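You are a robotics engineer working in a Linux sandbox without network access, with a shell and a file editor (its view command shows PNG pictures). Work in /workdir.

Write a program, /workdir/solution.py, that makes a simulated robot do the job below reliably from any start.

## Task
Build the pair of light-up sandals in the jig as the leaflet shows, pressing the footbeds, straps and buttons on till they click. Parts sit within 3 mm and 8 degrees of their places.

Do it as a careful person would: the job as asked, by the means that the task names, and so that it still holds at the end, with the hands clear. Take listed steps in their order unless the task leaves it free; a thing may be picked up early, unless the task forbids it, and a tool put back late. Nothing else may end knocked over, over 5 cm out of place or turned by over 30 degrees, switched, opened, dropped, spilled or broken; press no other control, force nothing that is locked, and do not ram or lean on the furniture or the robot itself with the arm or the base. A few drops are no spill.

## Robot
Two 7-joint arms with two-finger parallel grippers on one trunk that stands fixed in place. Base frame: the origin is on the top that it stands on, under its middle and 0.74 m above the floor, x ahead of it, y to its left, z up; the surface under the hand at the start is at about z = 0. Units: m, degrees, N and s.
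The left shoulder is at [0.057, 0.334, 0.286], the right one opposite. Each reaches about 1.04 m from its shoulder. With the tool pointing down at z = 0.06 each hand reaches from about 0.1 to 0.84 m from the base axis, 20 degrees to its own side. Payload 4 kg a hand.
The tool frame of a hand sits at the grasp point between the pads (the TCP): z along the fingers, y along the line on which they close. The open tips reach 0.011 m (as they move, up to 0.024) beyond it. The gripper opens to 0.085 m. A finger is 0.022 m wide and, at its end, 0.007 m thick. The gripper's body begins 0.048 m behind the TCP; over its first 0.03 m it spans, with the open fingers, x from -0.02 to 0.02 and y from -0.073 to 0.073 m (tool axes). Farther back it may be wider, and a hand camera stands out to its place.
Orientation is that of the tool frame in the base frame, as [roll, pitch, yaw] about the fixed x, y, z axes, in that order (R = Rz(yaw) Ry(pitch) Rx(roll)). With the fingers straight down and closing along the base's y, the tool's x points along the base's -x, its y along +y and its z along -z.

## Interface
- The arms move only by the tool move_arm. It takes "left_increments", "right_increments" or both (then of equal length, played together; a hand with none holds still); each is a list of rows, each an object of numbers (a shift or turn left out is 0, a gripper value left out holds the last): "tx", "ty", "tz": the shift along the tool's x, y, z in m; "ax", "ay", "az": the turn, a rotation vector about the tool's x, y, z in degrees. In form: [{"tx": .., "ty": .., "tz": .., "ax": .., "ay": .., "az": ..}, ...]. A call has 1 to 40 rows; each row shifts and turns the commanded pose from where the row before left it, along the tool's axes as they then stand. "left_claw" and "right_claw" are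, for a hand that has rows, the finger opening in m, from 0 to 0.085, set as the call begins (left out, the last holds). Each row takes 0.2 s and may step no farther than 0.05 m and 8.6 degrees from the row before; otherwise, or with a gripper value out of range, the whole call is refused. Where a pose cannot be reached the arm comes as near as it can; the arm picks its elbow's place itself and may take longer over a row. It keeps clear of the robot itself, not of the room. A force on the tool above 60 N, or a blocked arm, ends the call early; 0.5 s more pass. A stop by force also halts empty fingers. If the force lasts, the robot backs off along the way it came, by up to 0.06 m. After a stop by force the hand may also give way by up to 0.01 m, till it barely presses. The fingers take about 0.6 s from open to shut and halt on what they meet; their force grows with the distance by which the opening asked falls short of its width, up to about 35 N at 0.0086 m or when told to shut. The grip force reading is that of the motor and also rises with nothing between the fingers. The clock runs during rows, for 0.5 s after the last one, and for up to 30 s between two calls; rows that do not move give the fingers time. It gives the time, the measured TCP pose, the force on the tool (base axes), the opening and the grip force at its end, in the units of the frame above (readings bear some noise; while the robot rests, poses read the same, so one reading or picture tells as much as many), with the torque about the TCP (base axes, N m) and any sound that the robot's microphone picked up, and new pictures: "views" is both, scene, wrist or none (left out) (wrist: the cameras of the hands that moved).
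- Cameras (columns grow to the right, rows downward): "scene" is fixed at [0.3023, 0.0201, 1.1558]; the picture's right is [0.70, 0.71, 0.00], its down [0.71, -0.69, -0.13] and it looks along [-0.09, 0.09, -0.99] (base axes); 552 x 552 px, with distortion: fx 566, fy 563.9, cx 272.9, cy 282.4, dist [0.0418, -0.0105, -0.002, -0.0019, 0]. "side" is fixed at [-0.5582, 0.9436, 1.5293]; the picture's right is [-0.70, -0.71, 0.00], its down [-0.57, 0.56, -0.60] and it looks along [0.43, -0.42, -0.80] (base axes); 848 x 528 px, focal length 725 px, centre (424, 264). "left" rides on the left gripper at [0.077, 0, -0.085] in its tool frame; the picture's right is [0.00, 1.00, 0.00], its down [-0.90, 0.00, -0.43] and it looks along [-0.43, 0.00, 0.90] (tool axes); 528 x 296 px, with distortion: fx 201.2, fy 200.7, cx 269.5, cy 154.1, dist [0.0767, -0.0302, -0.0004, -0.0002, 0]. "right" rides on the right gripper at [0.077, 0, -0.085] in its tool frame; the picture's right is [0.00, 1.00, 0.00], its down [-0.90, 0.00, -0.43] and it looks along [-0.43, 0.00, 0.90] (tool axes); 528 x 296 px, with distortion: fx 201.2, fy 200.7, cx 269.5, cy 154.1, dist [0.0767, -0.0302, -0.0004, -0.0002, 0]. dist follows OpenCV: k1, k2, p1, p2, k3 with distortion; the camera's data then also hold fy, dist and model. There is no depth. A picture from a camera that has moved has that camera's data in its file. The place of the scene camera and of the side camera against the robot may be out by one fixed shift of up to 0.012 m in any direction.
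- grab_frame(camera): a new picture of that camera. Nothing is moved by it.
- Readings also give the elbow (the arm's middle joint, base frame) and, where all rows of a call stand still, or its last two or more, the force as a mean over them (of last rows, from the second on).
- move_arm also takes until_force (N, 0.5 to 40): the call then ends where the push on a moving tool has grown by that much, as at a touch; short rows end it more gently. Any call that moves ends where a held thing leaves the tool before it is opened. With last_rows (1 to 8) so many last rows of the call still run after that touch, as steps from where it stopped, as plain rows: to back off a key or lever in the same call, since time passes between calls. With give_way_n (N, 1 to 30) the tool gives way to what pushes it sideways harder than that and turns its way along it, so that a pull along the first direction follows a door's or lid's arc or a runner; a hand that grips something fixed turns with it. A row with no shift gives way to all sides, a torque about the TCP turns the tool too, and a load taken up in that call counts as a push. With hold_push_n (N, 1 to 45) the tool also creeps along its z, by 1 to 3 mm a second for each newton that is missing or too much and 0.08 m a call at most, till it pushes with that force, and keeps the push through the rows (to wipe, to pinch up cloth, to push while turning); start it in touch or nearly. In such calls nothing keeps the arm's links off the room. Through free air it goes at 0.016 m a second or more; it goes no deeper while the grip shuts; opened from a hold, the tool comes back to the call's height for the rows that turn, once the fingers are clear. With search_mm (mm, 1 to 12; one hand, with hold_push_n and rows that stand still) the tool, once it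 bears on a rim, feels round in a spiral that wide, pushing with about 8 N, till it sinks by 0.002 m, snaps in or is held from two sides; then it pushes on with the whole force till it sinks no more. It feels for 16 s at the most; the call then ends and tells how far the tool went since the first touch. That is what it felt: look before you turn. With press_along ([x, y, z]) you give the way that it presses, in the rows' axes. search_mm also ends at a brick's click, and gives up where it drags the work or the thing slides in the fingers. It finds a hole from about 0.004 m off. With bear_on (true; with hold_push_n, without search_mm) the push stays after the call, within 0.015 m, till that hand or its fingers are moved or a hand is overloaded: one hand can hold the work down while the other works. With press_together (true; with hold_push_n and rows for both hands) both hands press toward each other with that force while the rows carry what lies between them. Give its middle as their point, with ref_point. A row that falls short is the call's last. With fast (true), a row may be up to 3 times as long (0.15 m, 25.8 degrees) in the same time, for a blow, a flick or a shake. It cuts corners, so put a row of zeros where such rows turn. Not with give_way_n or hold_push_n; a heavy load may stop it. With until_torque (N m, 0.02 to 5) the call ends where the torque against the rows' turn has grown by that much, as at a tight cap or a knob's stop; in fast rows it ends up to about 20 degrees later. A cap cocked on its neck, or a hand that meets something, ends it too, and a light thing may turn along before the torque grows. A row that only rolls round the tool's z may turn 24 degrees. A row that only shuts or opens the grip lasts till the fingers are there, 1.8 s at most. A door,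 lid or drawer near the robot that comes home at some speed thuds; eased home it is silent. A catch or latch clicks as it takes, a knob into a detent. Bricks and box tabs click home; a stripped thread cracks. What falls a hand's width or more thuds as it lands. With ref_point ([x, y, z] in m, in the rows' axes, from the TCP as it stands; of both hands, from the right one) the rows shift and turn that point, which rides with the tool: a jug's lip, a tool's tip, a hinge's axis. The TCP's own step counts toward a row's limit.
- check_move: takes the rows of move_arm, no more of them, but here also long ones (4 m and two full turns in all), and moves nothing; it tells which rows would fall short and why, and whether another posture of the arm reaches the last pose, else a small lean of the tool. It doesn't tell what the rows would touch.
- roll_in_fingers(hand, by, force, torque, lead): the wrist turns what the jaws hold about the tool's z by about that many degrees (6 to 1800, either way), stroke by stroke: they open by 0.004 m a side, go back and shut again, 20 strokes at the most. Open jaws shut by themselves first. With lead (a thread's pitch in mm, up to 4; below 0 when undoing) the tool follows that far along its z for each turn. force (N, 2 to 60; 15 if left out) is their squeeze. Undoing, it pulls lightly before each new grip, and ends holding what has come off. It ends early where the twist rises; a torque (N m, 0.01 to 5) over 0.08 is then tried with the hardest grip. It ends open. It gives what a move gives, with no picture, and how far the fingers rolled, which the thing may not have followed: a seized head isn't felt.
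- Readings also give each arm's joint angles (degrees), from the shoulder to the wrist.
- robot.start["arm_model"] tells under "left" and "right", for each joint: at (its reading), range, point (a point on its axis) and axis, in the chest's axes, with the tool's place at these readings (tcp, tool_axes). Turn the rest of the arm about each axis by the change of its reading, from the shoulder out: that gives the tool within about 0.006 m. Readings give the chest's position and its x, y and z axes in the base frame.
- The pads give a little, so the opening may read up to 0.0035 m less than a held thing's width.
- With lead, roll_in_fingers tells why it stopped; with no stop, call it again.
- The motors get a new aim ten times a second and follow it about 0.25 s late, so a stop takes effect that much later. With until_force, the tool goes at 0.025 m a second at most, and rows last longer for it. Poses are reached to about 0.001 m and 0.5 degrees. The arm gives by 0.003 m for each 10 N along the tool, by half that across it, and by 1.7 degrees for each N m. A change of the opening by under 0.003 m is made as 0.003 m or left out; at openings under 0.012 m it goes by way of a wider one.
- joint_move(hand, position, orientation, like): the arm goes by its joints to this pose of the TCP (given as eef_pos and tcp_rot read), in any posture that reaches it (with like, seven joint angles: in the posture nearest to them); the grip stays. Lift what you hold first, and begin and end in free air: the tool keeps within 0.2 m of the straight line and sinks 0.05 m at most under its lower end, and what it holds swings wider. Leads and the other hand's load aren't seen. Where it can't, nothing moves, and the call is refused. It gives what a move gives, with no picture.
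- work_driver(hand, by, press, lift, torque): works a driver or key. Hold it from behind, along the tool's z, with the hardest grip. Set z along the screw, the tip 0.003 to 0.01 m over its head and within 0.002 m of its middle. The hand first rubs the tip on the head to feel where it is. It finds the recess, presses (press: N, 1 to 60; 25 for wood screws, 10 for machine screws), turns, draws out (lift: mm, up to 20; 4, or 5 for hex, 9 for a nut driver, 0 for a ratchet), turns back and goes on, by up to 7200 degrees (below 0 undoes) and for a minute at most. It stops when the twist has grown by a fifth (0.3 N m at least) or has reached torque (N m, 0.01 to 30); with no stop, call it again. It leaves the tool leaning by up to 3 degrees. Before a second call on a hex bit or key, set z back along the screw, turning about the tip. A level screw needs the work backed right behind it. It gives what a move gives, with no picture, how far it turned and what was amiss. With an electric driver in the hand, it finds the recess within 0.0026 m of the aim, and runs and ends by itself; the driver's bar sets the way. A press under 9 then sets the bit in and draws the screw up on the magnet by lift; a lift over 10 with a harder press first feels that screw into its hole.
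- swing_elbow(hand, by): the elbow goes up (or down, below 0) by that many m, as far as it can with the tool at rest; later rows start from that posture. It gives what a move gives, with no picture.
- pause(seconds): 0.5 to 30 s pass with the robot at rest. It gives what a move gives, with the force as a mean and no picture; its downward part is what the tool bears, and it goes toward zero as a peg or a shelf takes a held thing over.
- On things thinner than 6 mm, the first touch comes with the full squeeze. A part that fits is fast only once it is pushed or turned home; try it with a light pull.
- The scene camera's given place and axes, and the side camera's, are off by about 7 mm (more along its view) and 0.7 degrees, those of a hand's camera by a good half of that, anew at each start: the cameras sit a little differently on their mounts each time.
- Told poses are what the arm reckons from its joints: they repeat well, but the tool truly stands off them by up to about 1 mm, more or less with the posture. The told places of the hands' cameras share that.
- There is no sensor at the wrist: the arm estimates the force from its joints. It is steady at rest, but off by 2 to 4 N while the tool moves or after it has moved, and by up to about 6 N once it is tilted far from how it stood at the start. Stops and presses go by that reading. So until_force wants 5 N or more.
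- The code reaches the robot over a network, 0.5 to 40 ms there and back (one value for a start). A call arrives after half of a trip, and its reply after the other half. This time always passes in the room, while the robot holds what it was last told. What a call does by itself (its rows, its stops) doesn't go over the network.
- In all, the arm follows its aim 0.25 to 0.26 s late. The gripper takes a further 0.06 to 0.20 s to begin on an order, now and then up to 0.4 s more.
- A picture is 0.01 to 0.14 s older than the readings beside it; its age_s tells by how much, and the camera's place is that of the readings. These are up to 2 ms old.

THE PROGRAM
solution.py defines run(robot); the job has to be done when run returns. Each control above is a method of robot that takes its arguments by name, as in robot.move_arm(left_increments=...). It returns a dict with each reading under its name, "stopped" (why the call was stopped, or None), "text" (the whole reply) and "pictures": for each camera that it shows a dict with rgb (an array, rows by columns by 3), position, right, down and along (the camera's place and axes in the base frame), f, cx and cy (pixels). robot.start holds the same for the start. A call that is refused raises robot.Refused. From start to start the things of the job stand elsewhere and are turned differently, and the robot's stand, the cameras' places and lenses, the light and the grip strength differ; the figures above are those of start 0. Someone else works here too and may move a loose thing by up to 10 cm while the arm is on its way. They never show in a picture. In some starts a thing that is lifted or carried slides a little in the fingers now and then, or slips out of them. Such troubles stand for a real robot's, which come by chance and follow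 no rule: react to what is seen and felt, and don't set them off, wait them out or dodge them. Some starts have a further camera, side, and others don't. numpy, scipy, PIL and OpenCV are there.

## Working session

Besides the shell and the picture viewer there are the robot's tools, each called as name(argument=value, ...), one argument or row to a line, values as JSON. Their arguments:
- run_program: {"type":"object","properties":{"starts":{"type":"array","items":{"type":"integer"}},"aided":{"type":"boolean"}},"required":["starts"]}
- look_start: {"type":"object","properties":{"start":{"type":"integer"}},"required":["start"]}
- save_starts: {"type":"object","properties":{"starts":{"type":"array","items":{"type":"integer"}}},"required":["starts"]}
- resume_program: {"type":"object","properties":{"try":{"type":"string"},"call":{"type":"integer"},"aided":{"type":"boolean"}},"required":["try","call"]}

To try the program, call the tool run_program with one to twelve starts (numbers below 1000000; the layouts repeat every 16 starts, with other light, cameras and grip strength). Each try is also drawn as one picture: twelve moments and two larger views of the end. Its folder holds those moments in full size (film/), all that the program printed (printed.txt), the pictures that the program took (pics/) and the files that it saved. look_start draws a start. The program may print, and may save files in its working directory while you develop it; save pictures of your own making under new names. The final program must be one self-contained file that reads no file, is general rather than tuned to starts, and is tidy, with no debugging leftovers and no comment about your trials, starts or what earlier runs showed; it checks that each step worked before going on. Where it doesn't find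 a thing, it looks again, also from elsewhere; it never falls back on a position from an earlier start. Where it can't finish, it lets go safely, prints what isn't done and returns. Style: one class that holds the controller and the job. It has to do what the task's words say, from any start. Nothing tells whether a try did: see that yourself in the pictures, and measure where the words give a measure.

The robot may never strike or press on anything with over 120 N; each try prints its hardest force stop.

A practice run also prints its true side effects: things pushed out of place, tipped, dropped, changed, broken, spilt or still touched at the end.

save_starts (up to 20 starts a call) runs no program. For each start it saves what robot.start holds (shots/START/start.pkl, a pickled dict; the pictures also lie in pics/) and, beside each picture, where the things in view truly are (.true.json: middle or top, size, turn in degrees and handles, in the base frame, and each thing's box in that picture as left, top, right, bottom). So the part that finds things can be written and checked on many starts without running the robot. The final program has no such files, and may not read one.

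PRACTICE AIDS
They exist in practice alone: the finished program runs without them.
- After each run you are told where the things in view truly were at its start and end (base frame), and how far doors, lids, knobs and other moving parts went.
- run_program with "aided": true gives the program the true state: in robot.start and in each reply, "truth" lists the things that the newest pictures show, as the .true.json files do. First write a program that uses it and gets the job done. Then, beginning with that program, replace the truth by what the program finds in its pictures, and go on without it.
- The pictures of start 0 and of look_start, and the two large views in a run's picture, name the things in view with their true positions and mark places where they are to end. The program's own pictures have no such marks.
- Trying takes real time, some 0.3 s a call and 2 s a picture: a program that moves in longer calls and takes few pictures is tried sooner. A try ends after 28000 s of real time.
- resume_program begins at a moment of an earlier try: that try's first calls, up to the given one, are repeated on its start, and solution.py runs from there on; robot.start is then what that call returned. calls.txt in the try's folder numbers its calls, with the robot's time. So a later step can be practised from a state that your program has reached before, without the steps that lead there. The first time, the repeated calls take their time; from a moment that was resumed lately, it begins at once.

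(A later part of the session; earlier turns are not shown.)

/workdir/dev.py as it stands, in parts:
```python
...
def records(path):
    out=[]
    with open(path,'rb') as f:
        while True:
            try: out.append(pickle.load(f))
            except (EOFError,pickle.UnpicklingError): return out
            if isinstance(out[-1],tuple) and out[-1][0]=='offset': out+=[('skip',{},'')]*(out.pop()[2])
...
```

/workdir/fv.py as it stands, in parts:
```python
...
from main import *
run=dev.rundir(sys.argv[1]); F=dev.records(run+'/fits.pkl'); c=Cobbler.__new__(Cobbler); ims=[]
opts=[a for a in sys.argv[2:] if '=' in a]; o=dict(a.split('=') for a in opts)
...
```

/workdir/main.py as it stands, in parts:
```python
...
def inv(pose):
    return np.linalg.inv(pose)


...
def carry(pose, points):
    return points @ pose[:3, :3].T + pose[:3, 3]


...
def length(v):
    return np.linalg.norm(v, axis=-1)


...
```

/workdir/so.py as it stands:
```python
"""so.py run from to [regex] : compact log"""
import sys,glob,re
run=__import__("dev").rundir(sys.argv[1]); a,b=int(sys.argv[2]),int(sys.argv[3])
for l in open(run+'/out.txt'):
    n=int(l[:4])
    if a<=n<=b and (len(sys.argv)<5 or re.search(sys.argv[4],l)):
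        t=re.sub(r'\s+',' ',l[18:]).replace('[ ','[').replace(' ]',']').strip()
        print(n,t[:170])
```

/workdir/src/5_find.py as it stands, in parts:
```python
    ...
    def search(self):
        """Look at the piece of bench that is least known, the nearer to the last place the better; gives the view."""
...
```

View /workdir/tmp/a.png

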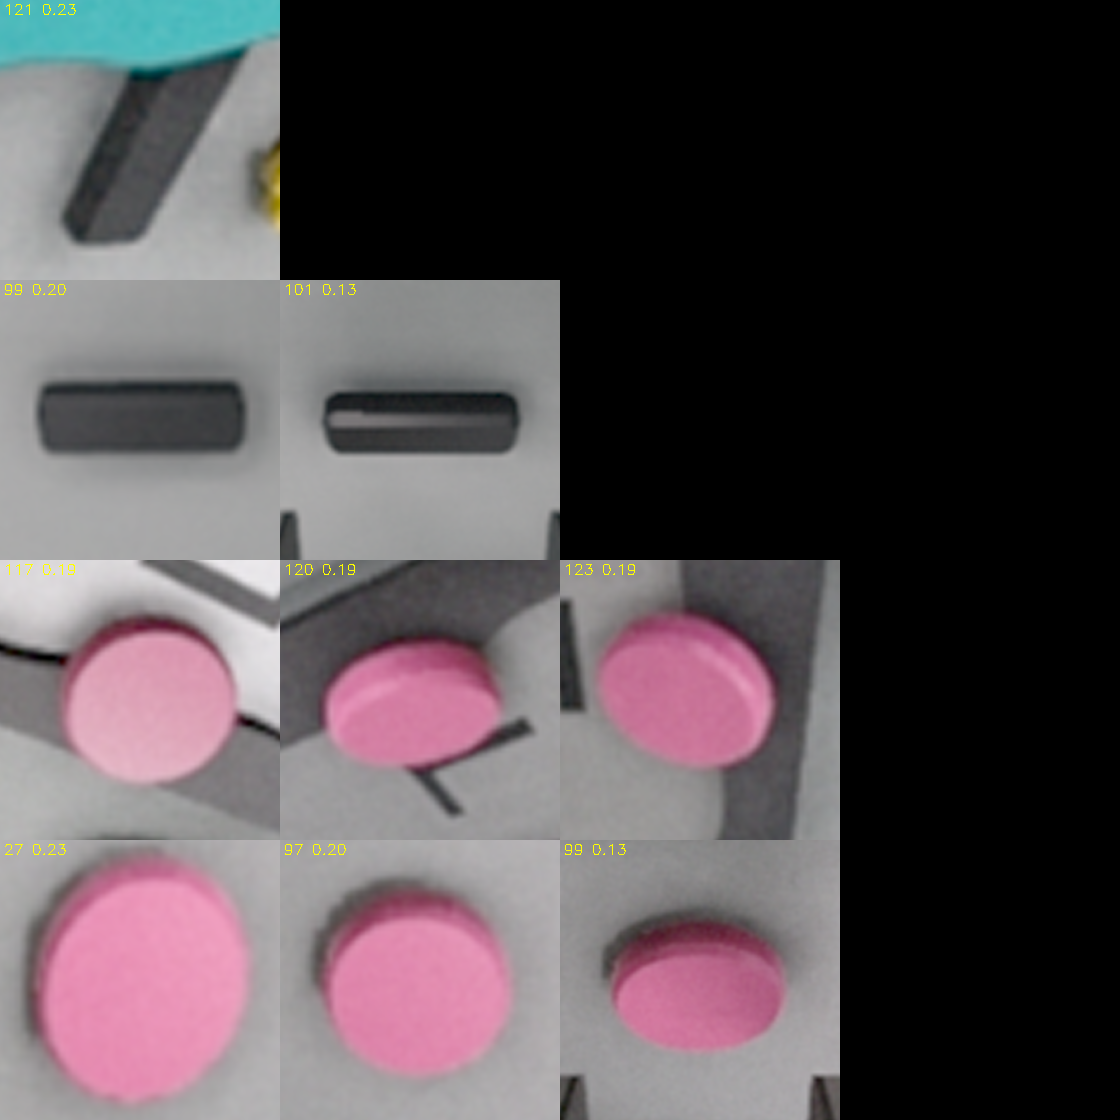

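```bash
cd /workdir && cat > tmp/z.py <<'E'
import glob,re
for d in sorted(glob.glob('runs/01[67]_*')):
    cur=None; row=[]
    for l in open(d+'/out.txt'):
        m=re.search(r'==== (\w+) (.*)',l)
        if m: cur=m[2]
        m=re.search(r'home z ([\d.]+)',l)
        if m: home=float(m[1]); zs=[]; spots=0
        m=re.search(r' (push|sink|enter|let_go) (\w) z([\d.-]+) err \[(.*?)\]',l)
        if m and cur:
            if m[1]=='enter': spots+=1
            if m[1]=='push': zs.append((float(m[3])-home,float(m[4].split()[2])))
            if m[1]=='let_go' and 'zs' in dir() and zs:
                z=max(zs,key=lambda t:t[1]); row.append(f"{cur.split()[-1] if 'sole' in cur or 'bed' in cur else cur.split()[0]}:{m[2]}{zs[-2][0]:+.1f}"+('*%d'%spots if spots>1 else '')); zs=[]
    print(d[5:],*row)
E
python3 tmp/z.py
```

```text
016_start0 outsole:r-0.8 outsole:r-0.7 footbed:r+1.3*5 footbed:l-0.6 toe:l+0.9
016_start1 outsole:r-0.1 outsole:r-0.7
016_start2 outsole:r-0.4 outsole:l-2.3
017_start10
017_start11 outsole:r-0.3 outsole:r-0.6 footbed:l-0.8 footbed:r-0.3 toe:r+0.9 toe:r+0.8 instep:r+1.0 instep:r+0.9 heel:l+1.0 heel:l+1.1 round:l+1.3 round:r+1.1 flower:l+1.2 flower:r+1.0
017_start12 outsole:r-0.5 outsole:r-1.0 footbed:r-0.1 footbed:l-0.3 toe:l+1.0 toe:r+1.0 instep:r+1.8 instep:r+1.1
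017_start14 outsole:r-0.3 outsole:r-0.4
017_start16 outsole:r-0.3
017_start17 outsole:r-0.6 outsole:r-0.8
017_start7 outsole:r-0.6 outsole:l-0.3
017_start8 outsole:r-0.5 outsole:r-1.0
```

```bash
cd /workdir && python3 so.py 17_16 0 75 | grep -v travel | tail -42 | cut -c1-150; cat tmp/tr.py | head -20; ./py tmp/tr.py 17_16 "left outsole" 20 75
```

```text
36 push r z37.3 err [-0.23 0.14 0.49] F [-1.0, -0.9, -1.1] w55.6 g 4.2
37 push r z37.1 err [-0.23 0.34 2.29] F [-1.5, -2.0, 2.6] w55.9 g 6.0
38 push r z37.1 err [-0.23 0.34 0.5] F [-1.1, -1.0, 0.0] w55.9 g 5.3
39 let_go r z37.1 err [-0.23 0.24 0.5] F [-1.0, -0.4, 0.6] w71.5 g 0.1
40 rise r z125.2 err [-0.23 0.04 -0.02] F [-1.1, -1.7, -1.0] w71.5 g 0.1
41 fit see_support q0.99 d [-0.61 0.31 0.05] [0. -0.02 -0.18] at [275.94 170.04 0.31] -90.1
41 fit inspect q0.87 d [0.16 0.13 -0.08] [0. 0. -0.22] at [276.19 223.25 10.76] -90.4
41 > install ==== right right outsole
41 > pick [334.8 17.22] -98 worth 0.64
43 hover r z142.9 err [0.09 0.07 0.16] F [-1.3, -0.3, -1.2] w31.7 g 0.1
45 pick r z58.0 err [-0.31 0.5 0.36] F [-1.2, -1.5, 0.3] w31.7 g 0.0
46 fit pick q0.97 d [-0.08 -0.56 0.] [0. 0. 0.06] at [333.74 18.69 0.] -98.1
47 pick r z57.8 err [0.21 0.25 0.16] F [-1.3, -1.6, 0.3] w31.7 g 0.1
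48 pick r z32.4 err [-0.19 -0.15 -0.34] F [-0.6, 0.4, 0.6] w31.7 g 0.0
49 grasp r z32.9 err [-0.19 0.05 0.16] F [-1.4, -1.0, 0.0] w18.7 g 14.8
50 pick r z42.9 err [0.51 0.05 0.16] F [0.8, -2.0, -0.9] w18.7 g 14.8
51 pick r z142.8 err [-0.39 0.25 0.06] F [0.0, -1.8, -0.8] w18.7 g 14.8
52 fit see_load q0.77 d [0.04 -0.43 -0.15] [-0.41 -0.06 -0.13] at [333.19 18.82 109.72] -98.5
52 > set_aside
55 set_aside r z45.1 err [0.25 -0.22 0.15] F [-0.8, -1.4, -0.6] w18.7 g 14.7
56 set_aside r z32.6 err [0. 0. 0.] F [-0.8, -0.9, 0.9] w18.7 g 14.4 {'stopped': "stopped in row 9 (right hand): the force on the tool changed by as m
57 let_go r z32.5 err [-0.1 0. -0.1] F [-0.9, -0.8, 0.7] w31.2 g 0.0
58 rise r z132.8 err [-0.4 0.9 -0.21] F [-1.0, -1.9, -1.0] w31.2 g 0.0
58 > pick [395.4 -70.23] -135 worth 1.00
60 hover r z134.9 err [-0.18 -0.39 -0.43] F [-0.8, -1.6, 0.1] w71.2 g 0.0
62 pick r z51.2 err [-0.23 0.22 -0.03] F [-1.3, -0.8, -0.3] w71.2 g 0.0
63 fit pick q0.93 d [-0.01 -0.78 0.] [0. -0. 0.] at [396. -70.09 0.] -135.1
64 pick r z51.2 err [-0.38 0.67 -0.03] F [-1.2, -0.2, 0.6] w71.2 g 0.1
65 pick r z25.1 err [-0.88 0.17 -0.23] F [-1.0, 0.3, -0.2] w71.2 g 0.1
66 grasp r z26.3 err [-0.28 0.27 0.97] F [-3.1, -0.8, 2.5] w56.7 g 4.6
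67 pick r z35.5 err [0. 0. 0.] F [-0.7, -0.8, -1.3] w55.9 g 4.1 {'stopped': 'stopped in row 3 (right hand): the held thing left the tool; the commande
68 pick r z135.2 err [0. 0.1 -0.3] F [-0.6, -1.0, 0.1] w55.9 g 4.3
69 fit see_load q0.17 d [0.6 -0.9 -0.08] [-0.16 0. -0.73] at [395.18 -69.78 108.64] -135.6
69 > place
71 fit see_load q0.16 d [-0.6 -0.6 -0.01] [0.19 -0.02 -0.2] at [274.94 117.52 109.82] -90.2
71 fit see_support q0.88 d [-0.29 -0.14 -0.07] [0. -0. 0.11] at [276.05 223.54 10.69] -90.2
72 place r z49.9 err [0.22 -0.32 0.1] F [0.4, -1.0, -0.9] w55.9 g 4.3
73 fit see_load q0.22 d [0.8 -0.81 -0.11] [-0.27 -0.01 -0.43] at [275.33 115.76 23.33] -90.5
73 fit see_support q0.95 d [0.02 -0.41 -0.15] [-0. -0.02 0.11] at [275.64 223.53 10.54] -90.1
73 > enter home z 37.3
74 enter r z46.1 err [0.02 -0.01 1.02] F [-0.6, -0.7, 1.9] w55.9 g 4.7
75 sink r z44.8 err [-0.35 -0.23 1.32] F [-0.4, -1.6, 1.4] w55.9 g 5.6
"""tr.py run name from to: truth of things with that name, when they change; with the tool"""
import sys,dev,main,numpy as np
run,name,a,b=sys.argv[1],sys.argv[2],int(sys.argv[3]),int(sys.argv[4])
L=dev.records(dev.rundir(run)+'/log.pkl'); seen=set(); last=None
for i,(nm,kw,out) in enumerate(L):
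    if isinstance(out,str) or not a<=i<=b: continue
    if 'left_eef_pos' in out: last=out
    for t in out.get('truth') or []:
        if name in str(t.get('name')):
            key=(t['name'],tuple(t['centre']),t['yaw'],t['tilt'])
            if key in seen: continue
            seen.add(key); h=min(('left','right'),key=lambda h:np.linalg.norm(np.array(last[h+'_eef_pos'])-t['centre'])) if last else 'left'
            rel=main.Rotation.from_euler('xyz',last[h+'_tcp_rot'],degrees=True).inv().apply(np.array(t['centre'])-last[h+'_eef_pos'])*1e3 if last else 0
            print(i,nm[:5],'t%.0f'%last['time'] if last else '',t['name'],(np.array(t['centre'])*1e3).round().astype(int),'yaw',t['yaw'],'tilt',t['tilt'],t['foot_top_z'],'in tool',np.round(rel).astype(int) if np.linalg.norm(rel)<90 else '-',str(out.get('stopped') or '')[:50],out.get('heard') or '')
20 grab_  left outsole [219 353   9] yaw -96.0 tilt 0 [0.0, 0.018] in tool 0  
23 move_ t104 left outsole [220 353   9] yaw -96.0 tilt 0 [0.0, 0.018] in tool [ 4  0 18]  
24 move_ t105 left outsole [219 353  17] yaw -96.0 tilt 0 [0.008, 0.026] in tool [ 3  0 18]  
25 move_ t107 left outsole [220 353 118] yaw -96.0 tilt 0 [0.109, 0.127] in tool [ 4  0 17]  
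27 joint t110 left outsole [277 223 119] yaw -90.0 tilt 0 [0.109, 0.128] in tool [ 4  0 18]  
29 move_ t112 left outsole [276 222  32] yaw -90.0 tilt 0 [0.023, 0.041] in tool [ 3  0 18]  
31 move_ t113 left outsole [276 223  27] yaw -90.0 tilt 0 [0.018, 0.036] in tool [ 3  0 18]  
32 move_ t114 left outsole [276 222  25] yaw -90.0 tilt 0 [0.016, 0.035] in tool [ 4  0 18]  
33 move_ t114 left outsole [277 223  24] yaw -90.0 tilt 0 [0.015, 0.033] in tool [ 4  0 18]  
34 move_ t115 left outsole [276 223  22] yaw -90.0 tilt 0 [0.013, 0.032] in tool [ 4  0 18]  
35 move_ t116 left outsole [276 223  21] yaw -90.0 tilt 0 [0.012, 0.03] in tool [ 3  0 18]  
36 move_ t116 left outsole [276 223  19] yaw -90.0 tilt 0 [0.01, 0.028] in tool [ 3  0 18]  
```

```bash
cd /workdir && cat tmp/slides.py; ./py tmp/slides.py 16 17 18 2>&1 | cut -c1-220 | tail -60; cat > tmp/q.py <<'E'
import glob,re,collections,numpy as np
Q=collections.defaultdict(list)
for d in sorted(glob.glob('runs/01[67]_*')):
    cur=None
    for l in open(d+'/out.txt'):
        m=re.search(r'==== (\w+) (.*)',l)
        if m: cur=re.sub('left |right ','',m[2]); k=0
        if '> pick' in l: k=0
        m=re.search(r'fit (see_load|inspect) q([\d.]+) d \[(.*?)\]',l)
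        if m: Q[cur,m[1],min(k,2) if m[1]=='see_load' else 0].append(float(m[2])); k+=1
for k,v in sorted(Q.items()): print(k,np.sort(v).round(2)[:12].tolist(),len(v))
E
python3 tmp/q.py
```

```text
import sys,dev,glob,numpy as np
from main import Rotation
for d in sorted(sum((glob.glob(f'runs/{int(a):03d}_*') for a in sys.argv[1:]),[])):
    L=dev.records(d+'/log.pkl'); cur=None; lifts=0; ev=[]
    for i,(nm,kw,out) in enumerate(L):
        if isinstance(out,str) or 'left_eef_pos' not in out: continue
        if 'left the tool' in str(out.get('stopped')): ev.append((i,lifts,'LEFT',cur and cur['name'],'z%.0f'%(out[cur['h']+'_eef_pos'][2]*1e3) if cur else '',out.get('heard')))
        hs=[h for h in('left','right') if out[h+'_finger_force']>2.5 and out[h+'_gripper_width']>0.002]
        if not hs: cur=None; continue
        h=hs[0]; R=Rotation.from_euler('xyz',out[h+'_tcp_rot'],degrees=True)
        T=[(R.inv().apply(np.array(t['centre'])-out[h+'_eef_pos'])*1e3,t) for t in out.get('truth') or []]
        if cur is None:
            lifts+=1; cur=dict(h=h,name=None)
            if T:
                rel,t=min(T,key=lambda x:np.linalg.norm(x[0]-[0,0,22]))
                if np.linalg.norm(rel-[0,0,22])<35: cur.update(name=t['name'],rel=rel,tilt=t['tilt'],w=out[h+'_gripper_width'])
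        elif cur['name']:
            M=[x for x in T if x[1]['name']==cur['name']]
            if not M or out[h+'_contact_force'][2]>5: continue
            rel,t=min(M,key=lambda x:np.linalg.norm(x[0]-cur['rel']))
            if np.linalg.norm(rel-cur['rel'])>2.5 and t['centre'][2]>0.06 or (t['tilt']>3 and cur['tilt']<=3 and abs(R.as_matrix()[2,2])>0.99 and nm!='x' and t['centre'][2]>0.06):
                ev.append((i,lifts,cur['name'],(rel-cur['rel']).round().astype(int).tolist(),'tilt',t['tilt'],'dw %.0f'%((out[h+'_gripper_width']-cur['w'])*1e3))); cur.update(rel=rel,tilt=t['tilt'])
    print(d[5:],'lifts',lifts)
    for e in ev[:14]: print('   ',*e)
016_start0 lifts 15
016_start1 lifts 6
    154 6 LEFT None z136 thud
016_start2 lifts 5
017_start10 lifts 1
017_start11 lifts 27
    307 11 LEFT None  None
017_start12 lifts 22
    26 1 LEFT left outsole z136 thud
    553 22 LEFT heel strap z158 thud
017_start14 lifts 3
    48 1 LEFT None  None
017_start16 lifts 3
    67 3 LEFT right outsole z36 None
    68 3 right outsole [1, 0, 9] tilt 0 dw -1
    165 3 right outsole [-2, 1, -4] tilt 9 dw -1
017_start17 lifts 8
017_start7 lifts 12
    280 12 ball cushion [0, 1, 0] tilt 4 dw 0
017_start8 lifts 7
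    135 5 LEFT arch shank z138 None
    268 6 LEFT arch shank z39 None
018_start18 lifts 2
    86 2 toe strap [-1, 0, 5] tilt 47 dw 0
018_start19 lifts 1
018_start20 lifts 6
    72 3 light module [0, 0, 0] tilt 38 dw 0
018_start21 lifts 2
    71 2 right outsole [-2, 1, 3] tilt 7 dw -1
018_start22 lifts 4
    44 1 toe strap [-2, -2, -1] tilt 99 dw 0
    76 2 light module [-2, -2, -2] tilt 99 dw 0
018_start23 lifts 4
018_start24 lifts 0
018_start25 lifts 4
    93 2 light module [0, 0, 0] tilt 6 dw 0
('arch shank', 'inspect', 0) [0.0, 0.0, 0.0, 0.0, 0.0, 0.0, 0.0, 0.0, 0.0, 0.0] 10
('arch shank', 'see_load', 0) [0.4, 0.53, 0.68, 0.75, 0.81, 0.85, 0.87, 0.88, 0.88, 0.88, 0.89, 0.89] 17
('arch shank', 'see_load', 1) [0.62, 0.64, 0.74, 0.8, 0.81, 0.85, 0.89, 0.93, 0.94, 0.95] 10
('arch shank', 'see_load', 2) [0.44, 0.59, 0.6, 0.6, 0.62, 0.64, 0.64, 0.64, 0.64, 0.69] 10
('ball cushion', 'inspect', 0) [0.0, 0.0, 0.0, 0.0, 0.0, 0.0, 0.0, 0.0] 8
('ball cushion', 'see_load', 0) [0.33, 0.57, 0.58, 0.64, 0.66, 0.67, 0.7, 0.74, 0.78, 0.85] 10
('ball cushion', 'see_load', 1) [0.54, 0.63, 0.63, 0.63, 0.65, 0.68, 0.69, 0.8] 8
('ball cushion', 'see_load', 2) [0.56, 0.63, 0.69, 0.72, 0.72, 0.73, 0.74, 0.79] 8
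('flower button', 'inspect', 0) [0.79, 0.88] 2
('flower button', 'see_load', 0) [0.59, 0.75, 0.78, 0.89] 4
('flower button', 'see_load', 1) [0.51, 0.89] 2
('flower button', 'see_load', 2) [0.53, 0.86] 2
('footbed', 'inspect', 0) [0.99, 0.99, 0.99, 1.0, 1.0, 1.0] 6
('footbed', 'see_load', 0) [0.78, 0.86, 0.92, 0.97, 0.97, 0.98] 6
('footbed', 'see_load', 1) [0.76, 0.76, 0.9, 0.91, 0.91, 0.97] 6
('footbed', 'see_load', 2) [0.81, 0.82, 0.88, 0.9, 0.92, 0.95] 6
('heel strap', 'inspect', 0) [0.59, 0.8] 2
('heel strap', 'see_load', 0) [0.46, 0.48, 0.65, 0.65] 4
('heel strap', 'see_load', 1) [0.56, 0.68] 2
('heel strap', 'see_load', 2) [0.42, 0.6] 2
('instep strap', 'inspect', 0) [0.93, 0.94, 0.97, 0.97] 4
('instep strap', 'see_load', 0) [0.29, 0.68, 0.68, 0.7, 0.71, 0.83] 6
('instep strap', 'see_load', 1) [0.59, 0.66, 0.7, 0.73] 4
('instep strap', 'see_load', 2) [0.82, 0.82, 0.89, 0.93] 4
('light module', 'inspect', 0) [0.82, 0.83, 0.9, 0.91, 0.94, 0.94, 0.94, 0.95, 0.95, 0.95, 0.96, 0.96] 15
('light module', 'see_load', 0) [0.36, 0.4, 0.42, 0.45, 0.47, 0.49, 0.5, 0.51, 0.52, 0.52, 0.53, 0.56] 23
('light module', 'see_load', 1) [0.59, 0.59, 0.62, 0.62, 0.66, 0.67, 0.7, 0.72, 0.72, 0.72, 0.74, 0.75] 15
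('light module', 'see_load', 2) [0.53, 0.59, 0.61, 0.61, 0.62, 0.66, 0.66, 0.67, 0.67, 0.67, 0.68, 0.68] 15
('outsole', 'inspect', 0) [0.74, 0.82, 0.86, 0.87, 0.89, 0.91, 0.93, 0.93, 0.95, 0.96, 0.97, 0.97] 19
('outsole', 'see_load', 0) [0.17, 0.43, 0.54, 0.56, 0.58, 0.62, 0.63, 0.69, 0.69, 0.74, 0.75, 0.76] 28
('outsole', 'see_load', 1) [0.16, 0.59, 0.64, 0.72, 0.74, 0.76, 0.77, 0.79, 0.8, 0.82, 0.84, 0.88] 20
('outsole', 'see_load', 2) [0.22, 0.59, 0.8, 0.8, 0.84, 0.85, 0.86, 0.87, 0.88, 0.88, 0.89, 0.92] 20
('round button', 'inspect', 0) [0.73, 0.76] 2
('round button', 'see_load', 0) [0.45, 0.46, 0.49] 3
('round button', 'see_load', 1) [0.32, 0.39] 2
('round button', 'see_load', 2) [0.41, 0.53] 2
('toe strap', 'inspect', 0) [0.61, 0.62, 0.65, 0.86, 0.9] 5
('toe strap', 'see_load', 0) [0.13, 0.45, 0.47, 0.47, 0.57, 0.7, 0.77] 7
('toe strap', 'see_load', 1) [0.4, 0.44, 0.49, 0.57, 0.77] 5
('toe strap', 'see_load', 2) [0.65, 0.66, 0.83, 0.87, 0.89] 5
```

```bash
cd /workdir && cat > tmp/q2.py <<'E'
import glob,re,collections,numpy as np,dev,sys
from main import *
Q=collections.defaultdict(list)
for d in sorted(sum((glob.glob(f'runs/{int(a):03d}_*') for a in sys.argv[1:]),[])):
    kinds={}; cur=None; idx={}; final=True
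    lines=open(d+'/out.txt').readlines()
    for j,l in enumerate(lines):
        m=re.search(r'==== (\w+) (.*)',l)
        if m: cur=re.sub('left |right ','',m[2])
        if '> pick' in l: k=0
        if 'fit see_load' in l:
            if 'set_aside' not in ''.join(lines[j:j+2]): kinds[int(l[:4])]=(cur,k)
            k+=1
    for f in dev.records(d+'/fits.pkl'):
        if f['who']=='see_load' and f['n'] in kinds:
            T=inv(f['view']['tool']); dots=f['model']['dots']; dd=carry(T@f['pose'],dots)-carry(T@f['before'],dots)
            Q[kinds[f['n']]].append((dd[:,0].mean()*1e3,length(dd).max()*1e3))
for k,v in sorted(Q.items()):
    v=np.array(v); print('%-14s %d n%2d dx mean %+.2f sd %.2f | max shifts'%(*k,len(v),v[:,0].mean(),v[:,0].std()),np.sort(v[:,1])[::-1][:5].round(1))
E
./py tmp/q2.py 16 17
```

```text
arch shank     0 n11 dx mean -0.58 sd 0.26 | max shifts [1.1 1.  0.8 0.7 0.7]
arch shank     1 n10 dx mean -0.04 sd 0.03 | max shifts [0.2 0.2 0.2 0.1 0.1]
arch shank     2 n10 dx mean +0.07 sd 1.24 | max shifts [2.1 1.6 1.4 1.4 1.4]
ball cushion   0 n 8 dx mean -0.99 sd 0.26 | max shifts [1.5 1.2 1.  1.  0.9]
ball cushion   1 n 8 dx mean -0.01 sd 0.24 | max shifts [0.6 0.2 0.2 0.2 0.2]
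ball cushion   2 n 8 dx mean +0.25 sd 0.18 | max shifts [0.6 0.5 0.3 0.3 0.2]
flower button  0 n 2 dx mean -0.06 sd 0.23 | max shifts [0.3 0.2]
flower button  1 n 2 dx mean +0.16 sd 0.04 | max shifts [0.2 0.1]
flower button  2 n 2 dx mean -0.21 sd 0.08 | max shifts [0.3 0.1]
footbed        0 n 6 dx mean -0.18 sd 0.22 | max shifts [1.9 0.7 0.7 0.7 0.5]
footbed        1 n 6 dx mean -0.00 sd 0.03 | max shifts [0.9 0.5 0.4 0.3 0.3]
footbed        2 n 6 dx mean +0.06 sd 0.10 | max shifts [0.6 0.5 0.5 0.4 0.4]
heel strap     0 n 3 dx mean -0.22 sd 0.81 | max shifts [1.6 0.8 0.6]
heel strap     1 n 2 dx mean +0.21 sd 0.00 | max shifts [0.5 0.4]
heel strap     2 n 2 dx mean -0.26 sd 0.13 | max shifts [0.7 0.5]
instep strap   0 n 4 dx mean +0.01 sd 0.05 | max shifts [0.2 0.1 0.1 0.1]
instep strap   1 n 4 dx mean +0.13 sd 0.06 | max shifts [0.2 0.2 0.2 0.1]
instep strap   2 n 4 dx mean -0.31 sd 0.16 | max shifts [0.6 0.4 0.4 0.1]
light module   0 n15 dx mean -0.34 sd 0.27 | max shifts [0.9 0.8 0.6 0.5 0.5]
light module   1 n15 dx mean +0.04 sd 0.05 | max shifts [0.2 0.1 0.1 0.1 0.1]
light module   2 n15 dx mean +0.01 sd 0.04 | max shifts [0.1 0.1 0.1 0.1 0. ]
outsole        0 n21 dx mean -0.10 sd 0.31 | max shifts [2.2 2.  1.6 1.5 1.3]
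outsole        1 n20 dx mean +0.01 sd 0.15 | max shifts [1.2 0.8 0.7 0.7 0.5]
outsole        2 n20 dx mean -0.02 sd 0.17 | max shifts [1.7 1.1 1.  0.6 0.5]
round button   0 n 2 dx mean -0.21 sd 0.20 | max shifts [0.4 0. ]
round button   1 n 2 dx mean -0.01 sd 0.12 | max shifts [0.1 0.1]
round button   2 n 2 dx mean +0.14 sd 0.25 | max shifts [0.4 0.1]
toe strap      0 n 5 dx mean -0.15 sd 0.09 | max shifts [0.3 0.3 0.2 0.2 0.2]
toe strap      1 n 5 dx mean +0.12 sd 0.10 | max shifts [0.3 0.3 0.2 0.2 0.1]
toe strap      2 n 5 dx mean -0.02 sd 0.15 | max shifts [0.4 0.2 0.2 0.1 0.1]
```

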